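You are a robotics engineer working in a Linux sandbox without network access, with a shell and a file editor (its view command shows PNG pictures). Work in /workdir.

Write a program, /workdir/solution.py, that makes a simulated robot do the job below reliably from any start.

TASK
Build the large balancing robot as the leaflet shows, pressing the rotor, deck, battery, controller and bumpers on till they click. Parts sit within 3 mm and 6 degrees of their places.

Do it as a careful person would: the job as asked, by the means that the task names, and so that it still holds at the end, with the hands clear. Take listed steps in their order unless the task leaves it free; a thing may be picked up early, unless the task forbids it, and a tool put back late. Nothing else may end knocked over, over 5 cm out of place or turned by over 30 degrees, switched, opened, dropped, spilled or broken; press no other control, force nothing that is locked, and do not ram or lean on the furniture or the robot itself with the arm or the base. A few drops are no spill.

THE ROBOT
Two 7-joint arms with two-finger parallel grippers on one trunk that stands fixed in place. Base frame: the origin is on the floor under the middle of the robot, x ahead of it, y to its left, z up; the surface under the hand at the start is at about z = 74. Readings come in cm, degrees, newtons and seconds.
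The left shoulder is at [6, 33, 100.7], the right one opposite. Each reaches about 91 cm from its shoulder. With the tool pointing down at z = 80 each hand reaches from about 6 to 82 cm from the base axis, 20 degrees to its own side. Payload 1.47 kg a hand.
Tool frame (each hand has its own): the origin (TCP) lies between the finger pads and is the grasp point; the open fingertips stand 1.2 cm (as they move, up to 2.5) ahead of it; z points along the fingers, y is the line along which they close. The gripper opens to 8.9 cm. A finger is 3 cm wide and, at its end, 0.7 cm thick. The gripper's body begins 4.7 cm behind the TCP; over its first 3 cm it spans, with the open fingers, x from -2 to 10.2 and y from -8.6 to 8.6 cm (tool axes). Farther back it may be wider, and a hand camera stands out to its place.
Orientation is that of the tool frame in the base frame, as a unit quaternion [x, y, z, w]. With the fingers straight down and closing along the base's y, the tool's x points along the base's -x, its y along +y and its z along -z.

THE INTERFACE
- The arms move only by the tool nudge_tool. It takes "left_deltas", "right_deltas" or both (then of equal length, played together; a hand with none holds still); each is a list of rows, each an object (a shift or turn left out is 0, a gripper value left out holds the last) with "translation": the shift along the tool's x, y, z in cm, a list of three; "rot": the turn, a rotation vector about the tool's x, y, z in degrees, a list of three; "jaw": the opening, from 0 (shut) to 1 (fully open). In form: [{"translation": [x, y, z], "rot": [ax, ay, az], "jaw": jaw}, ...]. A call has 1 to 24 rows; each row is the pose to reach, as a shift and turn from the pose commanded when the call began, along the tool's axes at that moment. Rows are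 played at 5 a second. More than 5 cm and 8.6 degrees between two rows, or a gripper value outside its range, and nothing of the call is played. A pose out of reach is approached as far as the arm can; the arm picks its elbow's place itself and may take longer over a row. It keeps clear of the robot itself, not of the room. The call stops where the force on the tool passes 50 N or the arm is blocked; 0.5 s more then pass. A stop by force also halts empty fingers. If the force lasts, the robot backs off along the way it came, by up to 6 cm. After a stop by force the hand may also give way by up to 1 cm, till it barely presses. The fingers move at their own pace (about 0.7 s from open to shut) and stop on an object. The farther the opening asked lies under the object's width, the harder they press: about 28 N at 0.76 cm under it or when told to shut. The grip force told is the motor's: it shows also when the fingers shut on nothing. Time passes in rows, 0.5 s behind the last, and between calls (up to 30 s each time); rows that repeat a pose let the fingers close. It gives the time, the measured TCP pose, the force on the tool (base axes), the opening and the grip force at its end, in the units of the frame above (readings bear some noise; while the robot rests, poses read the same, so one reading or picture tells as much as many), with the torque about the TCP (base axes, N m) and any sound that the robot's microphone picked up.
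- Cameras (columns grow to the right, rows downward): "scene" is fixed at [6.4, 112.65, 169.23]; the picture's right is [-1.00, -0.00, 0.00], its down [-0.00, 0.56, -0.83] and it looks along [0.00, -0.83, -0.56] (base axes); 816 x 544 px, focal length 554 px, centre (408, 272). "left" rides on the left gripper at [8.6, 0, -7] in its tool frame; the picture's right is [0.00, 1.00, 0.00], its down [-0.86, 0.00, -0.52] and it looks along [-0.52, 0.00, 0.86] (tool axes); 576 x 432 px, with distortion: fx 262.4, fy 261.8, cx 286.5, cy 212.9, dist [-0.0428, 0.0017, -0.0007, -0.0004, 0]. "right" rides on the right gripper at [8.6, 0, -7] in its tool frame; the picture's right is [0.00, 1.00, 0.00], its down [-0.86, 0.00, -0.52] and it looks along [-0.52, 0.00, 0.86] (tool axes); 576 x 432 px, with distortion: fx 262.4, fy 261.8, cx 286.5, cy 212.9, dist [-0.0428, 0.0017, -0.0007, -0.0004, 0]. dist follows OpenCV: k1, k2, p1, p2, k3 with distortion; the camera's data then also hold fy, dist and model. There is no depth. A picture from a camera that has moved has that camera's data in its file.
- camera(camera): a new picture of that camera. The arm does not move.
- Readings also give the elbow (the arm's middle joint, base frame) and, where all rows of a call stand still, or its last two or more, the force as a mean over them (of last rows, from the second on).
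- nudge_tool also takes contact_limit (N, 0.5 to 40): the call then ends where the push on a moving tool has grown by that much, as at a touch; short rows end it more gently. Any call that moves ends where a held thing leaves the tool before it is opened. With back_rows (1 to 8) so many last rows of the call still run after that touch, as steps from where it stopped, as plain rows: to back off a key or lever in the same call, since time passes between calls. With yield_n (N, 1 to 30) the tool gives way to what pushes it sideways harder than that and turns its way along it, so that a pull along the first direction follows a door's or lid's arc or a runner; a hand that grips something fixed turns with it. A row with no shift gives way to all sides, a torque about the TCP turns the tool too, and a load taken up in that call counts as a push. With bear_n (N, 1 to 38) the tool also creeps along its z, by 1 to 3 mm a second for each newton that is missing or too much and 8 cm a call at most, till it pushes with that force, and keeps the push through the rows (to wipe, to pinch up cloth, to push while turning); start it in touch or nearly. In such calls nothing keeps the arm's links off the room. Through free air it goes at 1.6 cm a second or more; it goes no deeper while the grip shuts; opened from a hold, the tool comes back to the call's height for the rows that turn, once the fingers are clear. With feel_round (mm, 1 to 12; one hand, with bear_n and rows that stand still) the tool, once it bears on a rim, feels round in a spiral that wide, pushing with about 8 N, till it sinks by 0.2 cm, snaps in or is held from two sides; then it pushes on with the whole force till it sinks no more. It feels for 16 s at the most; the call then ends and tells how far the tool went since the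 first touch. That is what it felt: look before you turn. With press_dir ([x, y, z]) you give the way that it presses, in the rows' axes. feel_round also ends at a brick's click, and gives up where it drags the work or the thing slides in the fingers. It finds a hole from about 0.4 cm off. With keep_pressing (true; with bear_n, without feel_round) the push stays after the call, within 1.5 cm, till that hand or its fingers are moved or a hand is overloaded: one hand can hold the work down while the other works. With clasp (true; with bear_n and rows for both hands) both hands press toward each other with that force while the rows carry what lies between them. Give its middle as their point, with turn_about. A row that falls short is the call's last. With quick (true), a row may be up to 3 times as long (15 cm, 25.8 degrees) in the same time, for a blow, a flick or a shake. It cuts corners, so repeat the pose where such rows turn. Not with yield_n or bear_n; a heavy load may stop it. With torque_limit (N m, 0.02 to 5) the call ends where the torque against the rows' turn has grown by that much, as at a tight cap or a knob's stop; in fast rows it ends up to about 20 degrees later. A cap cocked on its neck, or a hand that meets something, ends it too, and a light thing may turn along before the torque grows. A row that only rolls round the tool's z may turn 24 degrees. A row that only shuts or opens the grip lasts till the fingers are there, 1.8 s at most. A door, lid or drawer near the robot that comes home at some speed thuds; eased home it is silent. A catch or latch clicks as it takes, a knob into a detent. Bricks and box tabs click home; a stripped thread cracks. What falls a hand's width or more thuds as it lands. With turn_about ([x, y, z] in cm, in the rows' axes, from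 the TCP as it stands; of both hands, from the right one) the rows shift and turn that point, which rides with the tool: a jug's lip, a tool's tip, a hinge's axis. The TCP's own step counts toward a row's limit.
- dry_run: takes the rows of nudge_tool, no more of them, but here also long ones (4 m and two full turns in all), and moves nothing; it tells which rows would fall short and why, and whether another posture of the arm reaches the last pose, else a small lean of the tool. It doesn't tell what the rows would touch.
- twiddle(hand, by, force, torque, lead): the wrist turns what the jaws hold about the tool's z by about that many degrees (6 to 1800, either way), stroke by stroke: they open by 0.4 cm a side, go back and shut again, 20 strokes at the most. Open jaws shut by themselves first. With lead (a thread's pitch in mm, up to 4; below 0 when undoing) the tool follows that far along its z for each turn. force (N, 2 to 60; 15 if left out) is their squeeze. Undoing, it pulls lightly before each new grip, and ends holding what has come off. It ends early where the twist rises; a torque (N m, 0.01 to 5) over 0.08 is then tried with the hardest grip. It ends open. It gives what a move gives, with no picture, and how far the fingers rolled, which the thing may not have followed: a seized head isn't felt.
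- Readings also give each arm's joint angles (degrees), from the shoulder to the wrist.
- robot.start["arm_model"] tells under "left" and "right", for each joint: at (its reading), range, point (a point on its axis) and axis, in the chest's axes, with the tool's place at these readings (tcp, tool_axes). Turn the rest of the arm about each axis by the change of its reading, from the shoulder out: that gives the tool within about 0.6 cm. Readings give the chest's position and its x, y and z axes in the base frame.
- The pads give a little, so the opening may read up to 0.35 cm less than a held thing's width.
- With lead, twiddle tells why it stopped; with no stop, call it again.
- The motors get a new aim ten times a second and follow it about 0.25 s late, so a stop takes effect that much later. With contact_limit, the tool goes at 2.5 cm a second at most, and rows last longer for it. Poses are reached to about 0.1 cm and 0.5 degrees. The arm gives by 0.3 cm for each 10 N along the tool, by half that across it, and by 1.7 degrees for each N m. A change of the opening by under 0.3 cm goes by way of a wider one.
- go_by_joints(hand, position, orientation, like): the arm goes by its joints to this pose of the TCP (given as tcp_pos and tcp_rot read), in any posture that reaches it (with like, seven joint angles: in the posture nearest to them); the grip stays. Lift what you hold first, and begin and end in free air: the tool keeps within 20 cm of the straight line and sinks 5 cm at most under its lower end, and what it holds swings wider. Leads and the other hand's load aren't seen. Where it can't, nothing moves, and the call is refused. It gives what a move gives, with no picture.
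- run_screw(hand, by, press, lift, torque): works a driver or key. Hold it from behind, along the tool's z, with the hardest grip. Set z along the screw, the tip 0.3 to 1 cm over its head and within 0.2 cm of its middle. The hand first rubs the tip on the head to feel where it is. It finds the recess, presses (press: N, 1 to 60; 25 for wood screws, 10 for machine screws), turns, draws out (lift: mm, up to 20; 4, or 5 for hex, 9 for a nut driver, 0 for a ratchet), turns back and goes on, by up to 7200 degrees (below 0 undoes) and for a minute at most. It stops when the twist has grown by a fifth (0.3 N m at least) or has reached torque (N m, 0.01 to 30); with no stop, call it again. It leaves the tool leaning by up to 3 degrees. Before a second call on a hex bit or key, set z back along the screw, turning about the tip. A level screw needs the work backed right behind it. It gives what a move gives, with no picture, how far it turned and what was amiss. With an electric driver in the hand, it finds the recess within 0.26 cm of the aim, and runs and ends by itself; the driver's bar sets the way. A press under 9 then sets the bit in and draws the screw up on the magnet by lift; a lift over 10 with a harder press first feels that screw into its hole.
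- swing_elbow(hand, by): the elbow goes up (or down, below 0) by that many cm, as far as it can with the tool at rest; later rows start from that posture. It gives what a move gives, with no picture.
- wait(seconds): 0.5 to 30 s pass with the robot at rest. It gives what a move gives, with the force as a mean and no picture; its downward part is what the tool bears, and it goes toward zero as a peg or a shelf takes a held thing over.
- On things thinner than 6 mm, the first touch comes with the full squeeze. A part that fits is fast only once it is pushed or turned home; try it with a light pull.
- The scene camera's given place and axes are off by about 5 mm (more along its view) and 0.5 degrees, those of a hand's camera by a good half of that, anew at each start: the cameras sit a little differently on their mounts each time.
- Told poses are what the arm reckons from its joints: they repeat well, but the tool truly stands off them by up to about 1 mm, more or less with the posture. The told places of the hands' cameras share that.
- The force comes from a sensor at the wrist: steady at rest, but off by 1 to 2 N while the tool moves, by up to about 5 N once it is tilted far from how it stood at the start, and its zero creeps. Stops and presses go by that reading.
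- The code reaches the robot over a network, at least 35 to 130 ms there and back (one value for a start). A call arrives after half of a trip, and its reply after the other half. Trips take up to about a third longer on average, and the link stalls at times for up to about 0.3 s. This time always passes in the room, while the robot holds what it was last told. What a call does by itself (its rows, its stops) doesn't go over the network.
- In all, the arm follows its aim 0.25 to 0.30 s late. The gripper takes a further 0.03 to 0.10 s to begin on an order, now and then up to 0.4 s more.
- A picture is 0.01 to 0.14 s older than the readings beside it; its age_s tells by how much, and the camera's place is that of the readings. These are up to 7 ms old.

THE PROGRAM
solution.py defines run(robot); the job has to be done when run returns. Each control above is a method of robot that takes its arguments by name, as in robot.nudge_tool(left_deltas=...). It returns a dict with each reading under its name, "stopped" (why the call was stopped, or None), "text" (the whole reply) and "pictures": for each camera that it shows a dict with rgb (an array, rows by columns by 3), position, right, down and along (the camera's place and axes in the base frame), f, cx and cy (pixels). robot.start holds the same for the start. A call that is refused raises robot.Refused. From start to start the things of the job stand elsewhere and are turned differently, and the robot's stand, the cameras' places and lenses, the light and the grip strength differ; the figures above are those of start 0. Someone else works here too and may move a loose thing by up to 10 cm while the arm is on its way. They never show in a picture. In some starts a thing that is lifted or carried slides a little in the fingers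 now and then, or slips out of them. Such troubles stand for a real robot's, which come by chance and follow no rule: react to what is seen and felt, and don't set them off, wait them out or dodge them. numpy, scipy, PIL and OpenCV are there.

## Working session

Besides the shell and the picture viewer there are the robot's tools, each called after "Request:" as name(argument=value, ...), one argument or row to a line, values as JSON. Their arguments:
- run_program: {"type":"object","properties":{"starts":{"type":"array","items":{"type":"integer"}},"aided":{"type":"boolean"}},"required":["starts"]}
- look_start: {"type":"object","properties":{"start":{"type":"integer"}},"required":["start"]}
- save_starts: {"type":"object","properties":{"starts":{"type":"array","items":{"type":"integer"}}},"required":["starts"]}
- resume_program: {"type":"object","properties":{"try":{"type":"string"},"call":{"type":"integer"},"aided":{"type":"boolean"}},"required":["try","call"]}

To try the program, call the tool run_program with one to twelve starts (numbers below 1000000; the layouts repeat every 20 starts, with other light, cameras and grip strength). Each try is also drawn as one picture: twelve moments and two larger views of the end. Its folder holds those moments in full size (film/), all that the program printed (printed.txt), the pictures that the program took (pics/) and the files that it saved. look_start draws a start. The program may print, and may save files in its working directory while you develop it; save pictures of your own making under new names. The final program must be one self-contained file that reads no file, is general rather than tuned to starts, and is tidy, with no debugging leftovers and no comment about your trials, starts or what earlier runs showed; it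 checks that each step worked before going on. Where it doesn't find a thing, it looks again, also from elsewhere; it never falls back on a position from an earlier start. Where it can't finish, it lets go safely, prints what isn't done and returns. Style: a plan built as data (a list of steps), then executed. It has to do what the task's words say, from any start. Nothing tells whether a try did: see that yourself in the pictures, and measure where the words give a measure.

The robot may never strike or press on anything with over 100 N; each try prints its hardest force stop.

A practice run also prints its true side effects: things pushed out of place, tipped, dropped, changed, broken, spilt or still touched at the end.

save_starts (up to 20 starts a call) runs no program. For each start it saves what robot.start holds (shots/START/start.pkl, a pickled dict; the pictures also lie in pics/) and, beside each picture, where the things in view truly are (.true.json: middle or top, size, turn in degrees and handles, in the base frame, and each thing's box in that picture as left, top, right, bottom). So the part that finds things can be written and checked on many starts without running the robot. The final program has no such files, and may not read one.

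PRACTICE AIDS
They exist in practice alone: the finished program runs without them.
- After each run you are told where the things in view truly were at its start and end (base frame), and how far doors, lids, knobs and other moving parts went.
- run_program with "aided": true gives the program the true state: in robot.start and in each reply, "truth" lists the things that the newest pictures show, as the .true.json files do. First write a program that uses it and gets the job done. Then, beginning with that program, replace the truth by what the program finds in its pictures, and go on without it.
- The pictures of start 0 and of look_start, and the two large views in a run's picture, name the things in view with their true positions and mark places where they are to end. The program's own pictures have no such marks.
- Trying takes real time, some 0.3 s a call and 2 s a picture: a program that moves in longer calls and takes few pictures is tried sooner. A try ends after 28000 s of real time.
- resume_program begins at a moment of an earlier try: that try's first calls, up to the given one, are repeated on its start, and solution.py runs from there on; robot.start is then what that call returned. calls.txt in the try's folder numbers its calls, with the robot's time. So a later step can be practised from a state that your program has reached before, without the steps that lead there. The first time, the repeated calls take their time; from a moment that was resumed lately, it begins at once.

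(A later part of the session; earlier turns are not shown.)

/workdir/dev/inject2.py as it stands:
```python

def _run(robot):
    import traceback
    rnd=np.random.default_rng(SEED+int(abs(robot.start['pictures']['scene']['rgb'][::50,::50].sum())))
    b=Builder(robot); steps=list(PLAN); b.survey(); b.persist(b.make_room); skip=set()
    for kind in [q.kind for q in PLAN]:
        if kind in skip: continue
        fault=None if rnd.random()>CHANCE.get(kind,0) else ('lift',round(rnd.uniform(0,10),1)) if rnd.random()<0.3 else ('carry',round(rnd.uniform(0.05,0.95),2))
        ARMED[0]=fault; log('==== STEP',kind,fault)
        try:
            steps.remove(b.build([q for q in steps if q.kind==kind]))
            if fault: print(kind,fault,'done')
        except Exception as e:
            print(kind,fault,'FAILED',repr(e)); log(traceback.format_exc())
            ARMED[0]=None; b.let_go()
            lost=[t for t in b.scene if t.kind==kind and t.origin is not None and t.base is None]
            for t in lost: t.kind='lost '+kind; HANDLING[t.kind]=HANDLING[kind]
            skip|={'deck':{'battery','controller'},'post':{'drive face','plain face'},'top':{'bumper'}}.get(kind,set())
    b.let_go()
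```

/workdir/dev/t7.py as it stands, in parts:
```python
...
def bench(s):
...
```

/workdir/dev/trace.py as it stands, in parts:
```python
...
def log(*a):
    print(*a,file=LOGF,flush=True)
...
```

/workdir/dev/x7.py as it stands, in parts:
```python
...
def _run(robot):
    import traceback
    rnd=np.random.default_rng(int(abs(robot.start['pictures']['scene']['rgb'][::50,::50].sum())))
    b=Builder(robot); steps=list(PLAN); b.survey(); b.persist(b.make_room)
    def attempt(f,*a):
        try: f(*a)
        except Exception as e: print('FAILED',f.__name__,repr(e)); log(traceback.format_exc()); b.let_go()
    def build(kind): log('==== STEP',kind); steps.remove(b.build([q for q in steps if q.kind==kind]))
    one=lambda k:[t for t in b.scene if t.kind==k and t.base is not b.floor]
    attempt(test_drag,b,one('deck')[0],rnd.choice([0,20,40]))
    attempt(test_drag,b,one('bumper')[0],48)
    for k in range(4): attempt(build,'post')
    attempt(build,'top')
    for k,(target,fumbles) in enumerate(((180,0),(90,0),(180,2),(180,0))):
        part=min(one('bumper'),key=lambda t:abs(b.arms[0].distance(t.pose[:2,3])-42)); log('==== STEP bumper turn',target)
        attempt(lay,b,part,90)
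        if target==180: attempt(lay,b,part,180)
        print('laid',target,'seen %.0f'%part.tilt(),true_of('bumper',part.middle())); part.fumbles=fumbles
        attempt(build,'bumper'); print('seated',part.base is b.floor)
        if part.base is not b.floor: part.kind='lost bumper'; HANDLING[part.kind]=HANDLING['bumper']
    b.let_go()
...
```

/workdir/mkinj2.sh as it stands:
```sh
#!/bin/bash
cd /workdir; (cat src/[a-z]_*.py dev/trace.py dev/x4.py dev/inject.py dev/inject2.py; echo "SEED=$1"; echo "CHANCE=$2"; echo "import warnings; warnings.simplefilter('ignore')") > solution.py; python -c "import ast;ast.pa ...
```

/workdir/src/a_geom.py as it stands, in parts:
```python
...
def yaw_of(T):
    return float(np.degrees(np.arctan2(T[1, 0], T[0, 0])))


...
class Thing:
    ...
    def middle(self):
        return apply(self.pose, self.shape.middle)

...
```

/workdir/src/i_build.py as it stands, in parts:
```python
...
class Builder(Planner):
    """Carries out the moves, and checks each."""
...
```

```bash
cd /workdir; sed -i 's/b.persist(b.make_room)/b.persist(b.prepare)/' dev/inject.py dev/inject2.py dev/mock.py dev/x7.py
cat >> dev/inject2.py <<'EOF'

_skew=Builder.skew; NSK=[0]
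def skew(self,post,views):
    s=_skew(self,post,views); NSK[0]+=1
    x=[x for x in TRUTH[-1][1] if x['name']=='slotted post' and np.linalg.norm(x['centre']-post.middle())<1]
    log('  SKEW %.1f'%s,'true %.1f'%((x[0]['yaw']-yaw_of(self.floor.pose)+45)%90-45) if x else '')
    return 9 if NSK[0]<=4 and s>0.8 else s
Builder.skew=skew
EOF
(cd dev; sed -i "s/^G\['fit'\]=.*/G['fit']=lambda *a,**k:0.95\nimport itertools as it; SK=it.cycle([5,0,4,5,0,0,0,0]); Builder.skew=lambda *a:next(SK)/" mock.py; timeout 500 python mock.py 3 5 12 19 2>&1 | tail -8 | cut -c1-200)
./mkinj2.sh 7 "{'rotor':.4,'deck':.5,'battery':.5,'controller':.5,'post':.4,'drive face':.5,'plain face':.5,'top':.6,'bumper':.5}"; awk 'length>120{print FILENAME": "FNR": "length}' src/*.py
```

```text
  File "/workdir/dev/mock.py", line 39, in <module>
    while steps: steps.remove(b.build([q for q in steps if q.kind==steps[0].kind]))
                              ~~~~~~~^^^^^^^^^^^^^^^^^^^^^^^^^^^^^^^^^^^^^^^^^^^^^
  File "src", line 1985, in build
  File "src", line 1956, in persist
  File "src", line 1980, in advance
  File "src", line 1595, in choose
dv.Unfinished: no hand can bring a bumper to its seat
```

```bash
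cd /workdir/dev; timeout 500 python mock.py 3 5 19 1 2>&1 | tail -8 | cut -c1-200; timeout 200 python mock.py 12 2>&1 | head -3 | cut -c1-200; python t7.py 12 | cut -c1-400; ls ../runs/*_start12 2>/dev/null | head -3
```

```text
  File "/workdir/dev/mock.py", line 39, in <module>
    while steps: steps.remove(b.build([q for q in steps if q.kind==steps[0].kind]))
                              ~~~~~~~^^^^^^^^^^^^^^^^^^^^^^^^^^^^^^^^^^^^^^^^^^^^^
  File "src", line 1985, in build
  File "src", line 1956, in persist
  File "src", line 1980, in advance
  File "src", line 1595, in choose
dv.Unfinished: no hand can bring a bumper to its seat
12 calls 373
12 9s SHIFT[floor l [63.  5.]->[54.  8.]] ro:r2 de:r3 ba:l1 co:r5 po:l2 po:l2 po:l3 po:l3 dr:l1w10 dr:l3w11 pl:l2w11 pl:l2w11 to:r2 bu:r6 bu:r6 RELAY[bum r lean0/0 [ 64. -42.]->[43.7 -3.4  0. ]] bu:l6 RELAY[bum r lean0/0 [ 60. -46.]->[43.7 -3.4  0. ]] bu:l7
calls.txt
film
film.png
```

```bash
cd /workdir/dev; timeout 500 python mock.py 3 5 19 1 2>&1 | grep -v "^  " | cut -c1-200; python - <<'EOF'
from t7 import *
for s in (19,1): print(s,sum(t.kind=='bumper' for t in bench(s).scene),'bumpers in the offline scene')
EOF
```

```text
3 calls 369
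5 calls 335
Traceback (most recent call last):
dv.Unfinished: no hand can bring a bumper to its seat
19 2 bumpers in the offline scene
1 2 bumpers in the offline scene
```

Request:
run_program(
  starts=[58,65,76,62,72,63],
  aided=true,
)

```text
start 58: the program ran to its end; ended at 3300 s after 1816 calls; force stops 0; side effects: none; picture: runs/030_start58/film.png
truly, at the start (base frame, cm): cube floor plate middle [46.3, 17.7, 81.5], turned 83.0 degrees; slotted post middle [50.2, 32.9, 81.4], turned -99.0 degrees; slotted post middle [54.8, 32.2, 81.4], turned -99.0 degrees; slotted post middle [59.3, 31.4, 81.4], turned -99.0 degrees; slotted post middle [63.8, 30.7, 81.4], turned -99.0 degrees; plain face middle [39.3, 45.8, 81.2], turned -76.0 degrees; plain face middle [44.7, 47.2, 81.2], turned -76.0 degrees; blue drive face middle [49.4, 48.4, 81.2], turned -76.0 degrees; blue drive face middle [54.8, 49.7, 81.2], turned -76.0 degrees; cube top plate middle [68.8, -31.9, 74.9], turned 41.0 degrees; brass rotor middle [52.6, -6.9, 74.7], turned 162.0 degrees; orange deck middle [37.0, -1.9, 74.8], turned -113.0 degrees; black battery middle [52.9, -22.7, 77.2], turned 110.0 degrees; green controller middle [39.6, -26.1, 75.0], turned 92.0 degrees; round bumper middle [64.3, 5.8, 74.7], turned 73.0 degrees; round bumper middle [41.3, -32.4, 74.7], turned -56.0 degrees
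truly, at the end (base frame, cm): cube floor plate middle [46.3, 17.5, 81.5], turned 83.0 degrees; slotted post middle [53.5, 23.2, 83.2], turned 173.0 degrees; slotted post middle [52.3, 23.7, 76.4], turned -179.0 degrees; slotted post middle [51.9, 10.2, 81.6], turned 173.0 degrees; slotted post middle [39.0, 11.9, 81.6], turned 173.0 degrees; plain face middle [39.3, 45.8, 81.2], turned -76.0 degrees; plain face middle [44.7, 47.2, 81.2], turned -76.0 degrees; blue drive face middle [49.4, 48.4, 81.2], turned -76.0 degrees; blue drive face middle [54.8, 49.7, 81.2], turned -76.0 degrees; cube top plate middle [55.7, -26.1, 74.9], turned -8.0 degrees; brass rotor middle [46.3, 17.5, 77.4], turned -30.0 degrees; orange deck middle [46.2, 17.5, 79.6], turned 83.0 degrees; black battery middle [44.3, 17.7, 82.5], turned 83.0 degrees; green controller middle [48.1, 17.3, 80.4], turned 82.0 degrees; round bumper middle [64.3, 5.8, 74.7], turned 73.0 degrees; round bumper middle [41.3, -32.4, 74.7], turned -56.0 degrees
Setback: the rotor left the fingers.
rotor ('carry', 0.65) done
Setback: the deck left the fingers.
deck ('carry', 0.88) done
Setback: the battery left the fingers.
battery ('lift', 4.9) done
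Setback: the controller left the fingers.
controller ('carry', 0.36) done
Setback: the post left the fingers.
post ('carry', 0.86) done
Setback: the post left the fingers.
Setback: the post does not seem to sit in its seat.
Setback: the post does not seem to sit in its seat.
Setback: the post does not seem to sit in its seat.
Setback: the post does not seem to sit in its seat.
Setback: the post does not seem to sit in its seat.
Setback: the post does not seem to sit in its seat.
Setback: the post does not seem to sit in its seat.
Setback: the post does not seem to sit in its seat.
Setback: the post does not seem to sit in its seat.
Setback: the post does not seem to sit in its seat.
Setback: the post does not seem to sit in its seat.
post ('carry', 0.31) FAILED Unfinished('a post could not be fitted in many tries')
post ('lift', 8.6) FAILED Unfinished('no hand can bring a post to its seat')
Setback: the top does not go into its seat.
Setback: the top does not go into its seat.
Setback: the top does not go into its seat.
Setback: the top does not go into its seat.
Setback: the top does not go into its seat.
Setback: the top does not go into its seat.
Setback: the top does not go into its seat.
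Setback: the top does not go into its seat.
Setback: the top does not go into its seat.
Setback: the top does not go into its seat.
Setback: the top does not go into its seat.
Setback: the top does not go into its seat.
top None FAILED Unfinished('a top could not be fitted in many tries')

start 65: the program crashed; ended at 119 s after 52 calls; force stops 0; side effects: none; picture: runs/030_start65/film.png
truly, at the start (base frame, cm): cube floor plate middle [46.5, 6.4, 81.5], turned -78.0 degrees; slotted post middle [32.1, 22.3, 81.4], turned -94.0 degrees; slotted post middle [36.7, 22.0, 81.4], turned -94.0 degrees; slotted post middle [41.3, 21.7, 81.4], turned -94.0 degrees; slotted post middle [45.8, 21.4, 81.4], turned -94.0 degrees; plain face middle [40.3, 33.6, 81.2], turned -68.0 degrees; plain face middle [45.5, 35.7, 81.2], turned -68.0 degrees; blue drive face middle [50.0, 37.5, 81.2], turned -68.0 degrees; blue drive face middle [55.2, 39.6, 81.2], turned -68.0 degrees; cube top plate middle [46.4, -20.6, 74.9], turned 169.0 degrees; brass rotor middle [32.1, -8.4, 74.7], turned -83.0 degrees; orange deck middle [33.6, -43.0, 74.8], turned 110.0 degrees; black battery middle [32.2, 9.5, 77.2], turned 54.0 degrees; green controller middle [58.9, -25.3, 75.0], turned -21.0 degrees; round bumper middle [27.4, -25.0, 74.7], turned -128.0 degrees; round bumper middle [67.0, -39.0, 74.7], turned 175.0 degrees
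truly, at the end (base frame, cm): cube floor plate middle [46.5, 6.4, 81.5], turned -78.0 degrees; slotted post middle [32.1, 22.3, 81.4], turned -94.0 degrees; slotted post middle [36.7, 22.0, 81.4], turned -94.0 degrees; slotted post middle [41.3, 21.7, 81.4], turned -94.0 degrees; slotted post middle [45.8, 21.4, 81.4], turned -94.0 degrees; plain face middle [40.3, 33.6, 81.2], turned -68.0 degrees; plain face middle [45.5, 35.7, 81.2], turned -68.0 degrees; blue drive face middle [50.0, 37.5, 81.2], turned -68.0 degrees; blue drive face middle [55.2, 39.6, 81.2], turned -68.0 degrees; cube top plate middle [46.4, -20.6, 74.9], turned 169.0 degrees; brass rotor middle [32.1, -8.4, 74.7], turned -83.0 degrees; orange deck middle [33.6, -43.0, 74.8], turned 110.0 degrees; black battery middle [32.2, 9.5, 77.2], turned 54.0 degrees; green controller middle [58.9, -25.3, 75.0], turned -21.0 degrees; round bumper middle [27.4, -25.0, 74.7], turned -128.0 degrees; round bumper middle [67.0, -39.0, 74.7], turned 175.0 degrees
Traceback (most recent call last):
  File "solution.py", line 2112, in run
    try: _run(Spy(robot))
         ~~~~^^^^^^^^^^^^
  File "solution.py", line 2161, in _run
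    b=Builder(robot); steps=list(PLAN); b.survey(); b.persist(b.prepare); skip=set()
                                        ~~~~~~~~^^
  File "solution.py", line 2107, in survey
    _sv(self)
    ~~~^^^^^^
  File "solution.py", line 1291, in survey
    self.collect(OTHER_THINGS, views)
    ~~~~~~~~~~~~^^^^^^^^^^^^^^^^^^^^^
  File "solution.py", line 1275, in collect
    raise Unfinished(f'no {kind} is to be seen')
<run_path>.Unfinished: no battery is to be seen

start 76: the program ran to its end; ended at 3631 s after 1724 calls; force stops 0; side effects: bot post0 was dropped, not set down; bot wheel was dropped, not set down; bot lid was dropped, not set down; bot post3 was dropped, not set down; bot drive1 was dropped, not set down; picture: runs/030_start76/film.png
truly, at the start (base frame, cm): cube floor plate middle [36.5, 9.7, 81.5], turned 1.0 degrees; slotted post middle [43.3, 24.7, 81.4], turned -80.0 degrees; slotted post middle [47.8, 25.5, 81.4], turned -80.0 degrees; slotted post middle [52.4, 26.3, 81.4], turned -80.0 degrees; slotted post middle [56.9, 27.1, 81.4], turned -80.0 degrees; plain face middle [28.2, 38.5, 81.2], turned -89.0 degrees; plain face middle [33.8, 38.6, 81.2], turned -89.0 degrees; blue drive face middle [38.6, 38.6, 81.2], turned -89.0 degrees; blue drive face middle [44.2, 38.7, 81.2], turned -89.0 degrees; cube top plate middle [45.9, -18.8, 74.9], turned -180.0 degrees; brass rotor middle [52.9, 13.4, 74.7], turned 68.0 degrees; orange deck middle [31.6, -11.1, 74.8], turned 95.0 degrees; black battery middle [27.7, -32.9, 77.2], turned -58.0 degrees; green controller middle [32.3, -25.5, 75.0], turned 82.0 degrees; round bumper middle [41.7, -31.5, 74.7], turned 10.0 degrees; round bumper middle [36.9, -34.3, 74.7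], turned 3.0 degrees
truly, at the end (base frame, cm): cube floor plate middle [36.4, 9.7, 81.5], turned 1.0 degrees; slotted post middle [30.0, 3.1, 81.6], turned 2.0 degrees; slotted post middle [29.8, 16.2, 81.6], turned -90.0 degrees; slotted post middle [42.8, 16.3, 81.6], turned -90.0 degrees; slotted post middle [42.9, 3.3, 81.6], turned -90.0 degrees; plain face middle [36.5, 3.3, 81.6], turned -179.0 degrees; plain face middle [31.0, 36.0, 83.5], turned -91.0 degrees; blue drive face middle [36.3, 15.6, 81.6], turned 1.0 degrees; blue drive face middle [42.1, 9.8, 81.6], turned -89.0 degrees; cube top plate middle [36.4, 9.7, 88.6], turned -179.0 degrees; brass rotor middle [36.4, 9.8, 77.4], turned 113.0 degrees; orange deck middle [36.4, 9.8, 79.6], turned 1.0 degrees; black battery middle [36.4, 11.7, 82.5], turned 0.0 degrees; round bumper middle [30.0, 3.1, 88.9], turned 78.0 degrees; round bumper middle [29.8, 16.1, 88.9], turned 145.0 degrees; round bumper middle [42.8, 16.3, 88.9], turned -115.0 degrees
Setback: the rotor left the fingers.
rotor ('carry', 0.78) done
Setback: the deck left the fingers.
deck ('carry', 0.49) done
Setback: the controller left the fingers.
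Setback: the controller may not stand upright.
Setback: the controller may not stand upright.
Setback: the controller may not stand upright.
controller ('lift', 2.5) done
Setback: the post left the fingers.
post ('carry', 0.29) done
Setback: the post does not seem to sit in its seat.
Setback: the post left the fingers.
Setback: the post does not seem to sit in its seat.
post ('carry', 0.1) done
Setback: the drive face left the fingers.
Setback: the fingers missed the drive face.
Setback: the drive face left the fingers.
drive face ('lift', 7.0) done
Setback: the plain face does not go into its seat.
Setback: the plain face does not go into its seat.
Setback: the plain face does not go into its seat.
Setback: the plain face does not go into its seat.
Setback: the plain face does not go into its seat.
Setback: the plain face does not go into its seat.
Setback: the plain face does not go into its seat.
Setback: the plain face does not go into its seat.
Setback: the plain face does not go into its seat.
Setback: the plain face does not go into its seat.
Setback: the plain face does not go into its seat.
Setback: the plain face does not go into its seat.
plain face ('lift', 2.1) FAILED Unfinished('a plain face could not be fitted in many tries')
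Setback: the top left the fingers.
top ('carry', 0.13) done
Setback: the bumper left the fingers.
Setback: the bumper may not stand upright.
bumper ('lift', 8.9) done

start 62: the program ran to its end; ended at 2912 s after 1304 calls; force stops 0; side effects: bot lid was dropped, not set down; bot plain1 was dropped, not set down; bot post2 was dropped, not set down; bot post0 was dropped, not set down; picture: runs/030_start62/film.png
truly, at the start (base frame, cm): cube floor plate middle [34.5, 5.2, 81.5], turned 132.0 degrees; slotted post middle [36.9, 22.2, 81.4], turned -93.0 degrees; slotted post middle [41.4, 21.9, 81.4], turned -93.0 degrees; slotted post middle [46.0, 21.7, 81.4], turned -93.0 degrees; slotted post middle [50.6, 21.4, 81.4], turned -93.0 degrees; plain face middle [39.2, 33.8, 81.2], turned -79.0 degrees; plain face middle [44.7, 34.8, 81.2], turned -79.0 degrees; blue drive face middle [49.5, 35.7, 81.2], turned -79.0 degrees; blue drive face middle [55.0, 36.8, 81.2], turned -79.0 degrees; cube top plate middle [48.3, -18.7, 74.9], turned -85.0 degrees; brass rotor middle [29.7, -11.4, 74.7], turned 2.0 degrees; orange deck middle [53.1, 9.1, 74.8], turned 110.0 degrees; black battery middle [68.1, -34.4, 77.2], turned 154.0 degrees; green controller middle [37.4, -30.7, 75.0], turned -80.0 degrees; round bumper middle [49.4, -33.2, 74.7], turned -6.0 degrees; round bumper middle [42.8, -38.9, 74.7], turned -53.0 degrees
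truly, at the end (base frame, cm): cube floor plate middle [34.5, 5.2, 81.5], turned 132.0 degrees; slotted post middle [25.3, 5.7, 81.6], turned -139.0 degrees; slotted post middle [34.0, -4.0, 81.6], turned -138.0 degrees; slotted post middle [35.1, 14.3, 81.6], turned -138.0 degrees; slotted post middle [43.7, 4.7, 81.6], turned -139.0 degrees; plain face middle [37.6, 33.4, 81.2], turned -76.0 degrees; plain face middle [34.5, -32.1, 80.0], turned 91.0 degrees; blue drive face middle [30.7, 9.5, 81.6], turned 42.0 degrees; blue drive face middle [30.2, 1.3, 81.6], turned 42.0 degrees; cube top plate middle [34.5, 5.2, 88.6], turned -48.0 degrees; brass rotor middle [34.5, 5.1, 77.4], turned -55.0 degrees; orange deck middle [34.5, 5.1, 79.6], turned 132.0 degrees; black battery middle [33.0, 3.9, 82.5], turned -48.0 degrees; green controller middle [36.0, 6.5, 80.4], turned 133.0 degrees; round bumper middle [35.1, 14.4, 88.9], turned 29.0 degrees; round bumper middle [25.3, 5.7, 88.9], turned -56.0 degrees
Setback: the deck left the fingers.
Setback: the deck left the fingers.
deck ('carry', 0.94) done
Setback: the battery left the fingers.
battery ('lift', 4.6) done
Setback: the controller left the fingers.
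controller ('carry', 0.74) done
Setback: the post left the fingers.
post ('carry', 0.44) done
Setback: the post left the fingers.
Setback: the fingers landed on something at the post.
Setback: the fingers landed on something at the post.
post ('carry', 0.66) done
Setback: the drive face left the fingers.
drive face ('carry', 0.06) done
Setback: the drive face left the fingers.
Setback: the fingers landed on something at the drive face.
Setback: the fingers missed the drive face.
drive face ('lift', 1.4) done
Setback: the fingers missed the plain face.
Setback: the fingers missed the plain face.
Setback: the fingers missed the plain face.
plain face None FAILED Unfinished('the plain face is not to be found again')
Setback: the plain face is not where it was.
Setback: the fingers landed on something at the plain face.
Setback: the fingers landed on something at the plain face.
Setback: the fingers landed on something at the plain face.
Setback: the fingers landed on something at the plain face.
Setback: the fingers landed on something at the plain face.
Setback: the fingers landed on something at the plain face.
Setback: the fingers landed on something at the plain face.
Setback: the fingers missed the plain face.
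Setback: the plain face left the fingers.
plain face ('carry', 0.69) FAILED Unfinished('a plain face could not be fitted in many tries')
Setback: the top left the fingers.
top ('carry', 0.44) done

start 72: the program ran to its end; ended at 1975 s after 932 calls; force stops 0; side effects: bot battery on the floor; bot plain1 on the floor; bot lid was dropped, not set down; bot plain0 was dropped, not set down; bot battery was dropped, not set down; bot plain1 was dropped, not set down; picture: runs/030_start72/film.png
truly, at the start (base frame, cm): cube floor plate middle [63.3, 5.6, 81.5], turned -43.0 degrees; slotted post middle [51.6, 24.6, 81.4], turned -102.0 degrees; slotted post middle [56.1, 23.6, 81.4], turned -102.0 degrees; slotted post middle [60.6, 22.7, 81.4], turned -102.0 degrees; slotted post middle [65.1, 21.8, 81.4], turned -102.0 degrees; plain face middle [50.2, 37.2, 81.2], turned -82.0 degrees; plain face middle [55.7, 38.1, 81.2], turned -82.0 degrees; blue drive face middle [60.5, 38.8, 81.2], turned -82.0 degrees; blue drive face middle [66.0, 39.6, 81.2], turned -82.0 degrees; cube top plate middle [67.4, -15.2, 74.9], turned -98.0 degrees; brass rotor middle [52.2, -13.0, 74.7], turned 45.0 degrees; orange deck middle [53.3, -28.7, 74.8], turned -6.0 degrees; black battery middle [43.0, -5.4, 77.2], turned -58.0 degrees; green controller middle [65.0, -35.2, 75.0], turned 134.0 degrees; round bumper middle [45.2, -44.6, 74.7], turned -64.0 degrees; round bumper middle [46.3, -32.9, 74.7], turned 3.0 degrees
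truly, at the end (base frame, cm): cube floor plate middle [54.1, 7.6, 81.5], turned -42.0 degrees; slotted post middle [53.7, 16.7, 81.6], turned -133.0 degrees; slotted post middle [63.3, 8.0, 81.7], turned 136.0 degrees; slotted post middle [54.6, -1.6, 81.6], turned -132.0 degrees; slotted post middle [44.9, 7.1, 81.6], turned -132.0 degrees; plain face middle [49.8, 2.8, 81.6], turned -109.0 degrees; plain face middle [-2.8, -57.2, 0.1], turned 73.0 degrees; blue drive face middle [58.0, 11.8, 81.6], turned -42.0 degrees; blue drive face middle [58.4, 3.7, 81.6], turned 48.0 degrees; cube top plate middle [57.6, 3.6, 89.8], turned -133.0 degrees; brass rotor middle [54.1, 7.6, 77.4], turned 116.0 degrees; orange deck middle [54.1, 7.6, 79.6], turned -42.0 degrees; black battery middle [44.2, -32.1, 1.0], turned 92.0 degrees; round bumper middle [45.2, -44.6, 74.7], turned -64.0 degrees; round bumper middle [46.3, -32.9, 74.7], turned 3.0 degrees; round bumper middle [59.9, -45.9, 74.7], turned -137.0 degrees
Setback: the rotor left the fingers.
rotor ('lift', 6.1) done
Setback: the deck left the fingers.
deck ('lift', 3.7) done
Setback: the battery left the fingers.
battery ('carry', 0.68) FAILED Unfinished('no hand can bring a battery to its seat')
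Setback: the controller left the fingers.
controller ('carry', 0.25) done
Setback: the post left the fingers.
post ('carry', 0.36) done
Setback: the drive face left the fingers.
Setback: the right arm did not get where it was sent.
drive face ('carry', 0.09) done
Setback: the plain face left the fingers.
plain face ('carry', 0.28) done
Setback: the plain face left the fingers.
plain face ('carry', 0.79) FAILED Unfinished('the plain face is not to be found again')
Setback: the top left the fingers.
Setback: the fingers missed the top.
Setback: the fingers missed the top.
Setback: the fingers missed the top.
Setback: the fingers missed the top.
Setback: the fingers missed the top.
Setback: the fingers missed the top.
Setback: the fingers missed the top.
Setback: the fingers missed the top.
Setback: the fingers missed the top.
Setback: the fingers missed the top.
Setback: the fingers missed the top.
top ('carry', 0.8) FAILED Unfinished('a top could not be fitted in many tries')

start 63: the program ran to its end; ended at 1358 s after 638 calls; force stops 0; side effects: none; picture: runs/030_start63/film.png
truly, at the start (base frame, cm): cube floor plate middle [63.1, 0.9, 81.5], turned -100.0 degrees; slotted post middle [53.1, 15.3, 81.4], turned -88.0 degrees; slotted post middle [57.7, 15.4, 81.4], turned -88.0 degrees; slotted post middle [62.3, 15.6, 81.4], turned -88.0 degrees; slotted post middle [66.9, 15.8, 81.4], turned -88.0 degrees; plain face middle [48.9, 30.7, 81.2], turned -62.0 degrees; plain face middle [53.9, 33.3, 81.2], turned -62.0 degrees; blue drive face middle [58.1, 35.5, 81.2], turned -62.0 degrees; blue drive face middle [63.1, 38.2, 81.2], turned -62.0 degrees; cube top plate middle [59.4, -19.9, 74.9], turned 136.0 degrees; brass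 rotor middle [44.7, 5.5, 74.7], turned 19.0 degrees; orange deck middle [62.6, -51.6, 74.8], turned -123.0 degrees; black battery middle [37.3, -38.2, 77.2], turned 19.0 degrees; green controller middle [41.5, -29.6, 75.0], turned -156.0 degrees; round bumper middle [42.1, -3.4, 74.7], turned 93.0 degrees; round bumper middle [53.6, -39.8, 74.7], turned 18.0 degrees
truly, at the end (base frame, cm): cube floor plate middle [51.1, 4.0, 81.5], turned -99.0 degrees; slotted post middle [58.6, 9.3, 81.6], turned 170.0 degrees; slotted post middle [56.0, 3.5, 81.7], turned 82.0 degrees; slotted post middle [45.8, 11.4, 81.6], turned 171.0 degrees; slotted post middle [43.7, -1.4, 81.6], turned 171.0 degrees; plain face middle [48.9, 30.7, 81.2], turned -62.0 degrees; plain face middle [53.9, 33.3, 81.2], turned -62.0 degrees; blue drive face middle [58.1, 35.5, 81.2], turned -62.0 degrees; blue drive face middle [63.1, 38.2, 81.2], turned -62.0 degrees; cube top plate middle [51.1, 4.0, 88.6], turned 81.0 degrees; brass rotor middle [51.1, 4.0, 77.4], turned -141.0 degrees; orange deck middle [51.2, 4.0, 79.6], turned -99.0 degrees; black battery middle [53.1, 3.7, 82.5], turned 81.0 degrees; green controller middle [49.3, 4.3, 80.4], turned -100.0 degrees; round bumper middle [43.6, -1.3, 88.9], turned 57.0 degrees; round bumper middle [58.6, 9.3, 88.9], turned -1.0 degrees
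Setback: the rotor left the fingers.
rotor ('carry', 0.25) done
Setback: the deck left the fingers.
deck ('lift', 3.2) done
Setback: the controller left the fingers.
controller ('lift', 2.6) done
Setback: the post left the fingers.
post ('carry', 0.67) FAILED Unfinished('the post is not to be found again')
Setback: the bumper left the fingers.
bumper ('carry', 0.75) done
Setback: the right arm did not get where it was sent.
Setback: the right arm did not get where it was sent.
Setback: the right arm did not get where it was sent.
```

```bash
cd /workdir; grep -E "found|mount" runs/030_start65/trace.txt | cut -c1-170; grep -h "found battery" runs/0[23]*/trace.txt | cut -c1-130 | awk 'NR<=40{print $4}' | tr '\n' ' '; grep -h SKEW runs/030*/trace.txt | awk '{printf "%s/%s ",$2,$4}'
```

```text
  found floor share 0.35 (46.44 6.34 74.00 | -81.13 0.00 0.00) scores [0.19 0.19 0.18 0.18 0.16 0.16 0.15 0.59 0.59 0.59 0.59]
  found top share 0.41 (46.53 -20.95 74.03 | -100.46 -0.00 0.00) scores [0.19 0.18 0.17 0.16 0.14 0.14 0.14 0.55]
  found deck share 0.46 (33.65 -43.59 74.00 | 110.09 0.00 0.00) scores [0.29 0.18 0.15 0.13 0.13 0.13 0.13 0.37 0.37]
  found rotor share 0.39 (31.67 -8.08 74.00 | -84.10 0.00 -0.00) scores [0.22 0.21 0.19 0.18 0.17 0.17 0.17 0.5 ]
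  found face rack share 0.62 (48.03 36.78 74.00 | -68.43 0.00 -0.01) scores [0.27 0.23 0.15 0.15 0.15 0.15 0.15 0.37]
  found post rack share 0.75 (38.93 21.95 74.00 | -94.13 -0.00 -0.00) scores [0.47 0.47 0.39 0.39 0.38 0.38 0.38 0.54]
  found leaflet share 0.88 (67.31 2.94 74.01 | -97.12 0.01 0.01) scores [0.55 0.48 0.48 0.48 0.47 0.45 0.44 0.56]
  found battery share 0.06 (80.96 -53.12 74.00 | 179.48 -0.00 -0.00) scores [0.52 0.52 0.51 0.5  0.5  0.46 0.46 0.53]
  found battery share 0.12 (80.94 -51.66 74.00 | -179.40 0.00 0.00) scores [0.54 0.53 0.53 0.53 0.52 0.52 0.52 0.54]
0.82 0.85 0.96 0.82 0.67 0.91 0.81 0.81 0.84 0.87 0.85 0.94 0.94 0.95 0.95 0.95 0.95 0.80 0.92 0.86 0.88 0.86 0.89 0.83 0.86 0.86 0.86 0.96 0.94 0.85 0.97 0.88 0.93 0.97 0.88 0.76 0.11 0.82 0.87 0.07 1.5/0.3 1.5/0.3 1.5/-0.8 1.6/0.2 1.4/0.2 1.6/0.2 5.0/-6.1 4.4/-5.1 5.6/4.9 1.0/-0.1 2.6/-1.1 1.5/-0.1 0.6/-0.1 0.7/-1.1 0.9/-0.5 1.0/-0.5 1.0/-0.5 1.4/-0.6 0.9/0.4 0.6/0.4 0.7/-0.5 0.4/0.5 0.9/0.5 0.8/-1.4 1.4/-3.4 5.3/-4.4 0.8/-1.4 1.5/-1.3 1.8/-2.3 0.5/-0.3 0.7/-0.3 4.7/4.7 0.1/-0.3 1.1/-0.3 1.7/1.7 1.3/1.6 0.4/-0.4 0.6/-1.4 0.5/-0.4 
```

```bash
cd /workdir; ls; wc -l src/*.py; ls runs | tail -30
```

```text
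dev
mkdev.sh
mkinj.sh
mkinj2.sh
pics
runs
shots
solution.py
src
src_old_1515
src_old_1845
src_old_1900
start0
v
  231 src/a_geom.py
  127 src/b_models.py
  216 src/c_vision.py
  121 src/d_find.py
  123 src/d_stray.py
  227 src/e_arm.py
   87 src/f_plan.py
  201 src/g_bench.py
  312 src/h_choose.py
  355 src/i_build.py
   15 src/z_main.py
 2015 total
020_start21
020_start35
020_start39
021_start44
021_start47
021_start49
022_start45
022_start46
022_start56
023_start0
024_start0
025_start100
026_start100
026_start120
026_start140
027_start28
027_start30
027_start31
027_start32
027_start34
027_start37
028_start0
028_start100
029_start30
030_start58
030_start62
030_start63
030_start65
030_start72
030_start76
```

```bash
cd /workdir; cat src/d_find.py
```

```text
# ---------------------------------------------------------------- finding things on the table

CELL = 0.35
GRID = np.stack(np.meshgrid(np.arange(14, 92, CELL), np.arange(-66, 76, CELL), indexing='ij'), -1)
ON_TABLE = (1.0, 1.0, 0.01, 0.02, 0.02, 8.0)


def tones(rgb):
    """Log brightness, redness and blueness."""
    r, g, b = np.moveaxis(np.log(np.maximum(rgb, 0) + 12), -1, 0)
    return np.stack([(r + g + b) / 3, r - g, b - g], -1)


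def likeness(rgb, colour):
    """How much each pixel looks like a colour of the palette, from 0 to 1."""
    return np.exp(-0.5 * np.sum(((tones(rgb) - tones(PALETTE[colour])) / SPREAD[colour]) ** 2, -1))


def ground(thing):
    """The place on the table under a thing."""
    return pose(*thing.pose[:2, 3], TABLE_Z)


def covered(points, margin=0.0):
    """The cells of the grid that lie within the convex hull of these points, or near it."""
    outside = np.ones(GRID.shape[:2], np.uint8)
    cells = np.round((points[:, :2] - GRID[0, 0]) / CELL).astype(np.int32)
    cv2.fillConvexPoly(outside, cv2.convexHull(np.fliplr(cells).copy()), 0)
    return cv2.distanceTransform(outside, cv2.DIST_L2, 3) * CELL <= margin


def sketch(things):
    """The things from above, with cuts through them and a ring of table: spots by colour and height."""
    centre = ground(things[0])[:3, 3]
    corners = np.concatenate([apply(thing.pose, thing.shape.corners) for thing in things]) - centre
    xs, ys = (np.arange(corners[:, k].min() - 1.5, corners[:, k].max() + 1.5, CELL / 2) for k in (0, 1))
    spots = np.stack(np.meshgrid(xs, ys, indexing='ij'), -1)
    rays = unit(np.c_[spots.reshape(-1, 2), np.full(spots.size // 2, -1e4)])
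    depth, colour = (a.reshape(spots.shape[:2]) for a in cast(things, centre + [0, 0, 1e4], rays))
    height = np.where(np.isfinite(depth), 1e4 + depth * rays[:, 2].reshape(depth.shape), 0).round()
    apart = cv2.distanceTransform((colour == COLOUR_ID['table']).astype(np.uint8), cv2.DIST_L2, 3) * CELL / 2
    usable = ((apart == 0) & (height <= 15)) | ((apart > 0.4) & (apart < 1.4))
    marks = [np.c_[spots[usable], height[usable], colour[usable]]]
    for thing, z in itertools.product(things, (1, 7)):
        points = np.c_[spots[height > z + 2], np.full(np.sum(height > z + 2), z)]
        for solid in thing.shape.solids:
            cut = points[solid.distance(apply(inv(thing.pose), points + centre)) < 0]
            marks.append(np.c_[cut, np.full(len(cut), solid.colour)])
    marks = np.concatenate(marks)
    layers = {}
    for c in set(marks[:, 3].astype(int)) - {COLOUR_ID['unsure']}:
        chosen = marks[marks[:, 3] == c]
        if len(chosen) > 0.2 * np.sqrt(colour.size):
            for z in np.unique(chosen[:, 2]):
                layers[c, z] = chosen[chosen[:, 2] == z, :2], 1 / len(chosen)
    return layers


class Survey:
    """Several views laid over one another on level planes above the table."""

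    def __init__(self, views):
        self.views = views
        self.maps, self.planes = {}, {}
        self.open = []
        for view in views:
            height, width = view.image.shape[:2]
            pixels = np.stack(np.meshgrid(np.arange(2, width, 4), np.arange(2, height, 4)), -1)
            depth = cast(view.hands(), view.pose[:3, 3], view.rays(pixels))[0]
            free = cv2.erode(np.isinf(depth).reshape(pixels.shape[:2]).astype(np.float32), np.ones((3, 3)))
            self.open.append(cv2.resize(free, (width, height)))

    def plane(self, height):
        if height not in self.planes:
            grid = np.dstack([GRID, np.full(GRID.shape[:2], TABLE_Z + height)])
            self.planes[height] = []
            for view, free in zip(self.views, self.open):
                pixels = view.project(grid.reshape(-1, 3)).reshape(GRID.shape)
                nearness = (40 / np.linalg.norm(grid - view.pose[:3, 3], axis=-1)) ** 4
                weight = view.sample(pixels, free) * view.inside(pixels) * nearness
                self.planes[height].append((view.sample(pixels), weight.astype(np.float32)))
        return self.planes[height]

    def map(self, colour, height):
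        if (colour, height) not in self.maps:
            plane = self.plane(height)
            total = sum(likeness(rgb, colour) * weight for rgb, weight in plane)
            self.maps[colour, height] = np.float32(total / (sum(weight for _, weight in plane) + 0.01))
        return self.maps[colour, height]

    def table(self):
        """The room above the table."""
        green = cv2.erode(np.uint8(self.map(COLOUR_ID['table'], 0) > 0.4), np.ones((5, 5)))
        _, labels, stats, _ = cv2.connectedComponentsWithStats(green)
        large = 1 + np.flatnonzero(stats[1:, cv2.CC_STAT_AREA] * CELL ** 2 > 100)
        return footprint(GRID[np.isin(labels, large)])

    def matches(self, things, turns, allowed, count):
        """The best places for the things by their colours, as (score, change of pose)."""
        layers = sketch(things)
        radius = max(np.linalg.norm(spots, axis=1).max() for spots, _ in layers.values())
        half = int(radius / CELL) + 1
        colours = {colour for colour, _ in layers}
        best, best_yaw = np.zeros((2, *GRID.shape[:2]))
        for yaw in np.arange(-turns / 2, turns / 2, min(15, 45 / radius)):
            shares = dict.fromkeys(colours, 0)
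            for (colour, height), (spots, weight) in layers.items():
                kernel = np.zeros((2 * half + 1,) * 2, np.float32)
                cells = np.round(spots @ pose(yaw=yaw)[:2, :2].T / CELL).astype(int) + half
                np.add.at(kernel, tuple(cells.T), weight)
                shares[colour] += cv2.filter2D(self.map(colour, height), -1, kernel,
                                               borderType=cv2.BORDER_CONSTANT)
            score = np.prod([np.maximum(share, 0) + 0.01 for share in shares.values()], 0) ** (1 / len(colours))
            best_yaw[score > best] = yaw
            best = np.maximum(best, score)
        peaks = np.argwhere((best == cv2.dilate(best, np.ones((7, 7)))) & (best > 0.1) & allowed)
        peaks = peaks[np.argsort(-best[tuple(peaks.T)])[:count]]
        return [(best[i, j], pose(*GRID[i, j], TABLE_Z, best_yaw[i, j]) @ inv(ground(things[0])))
                for i, j in peaks]
```

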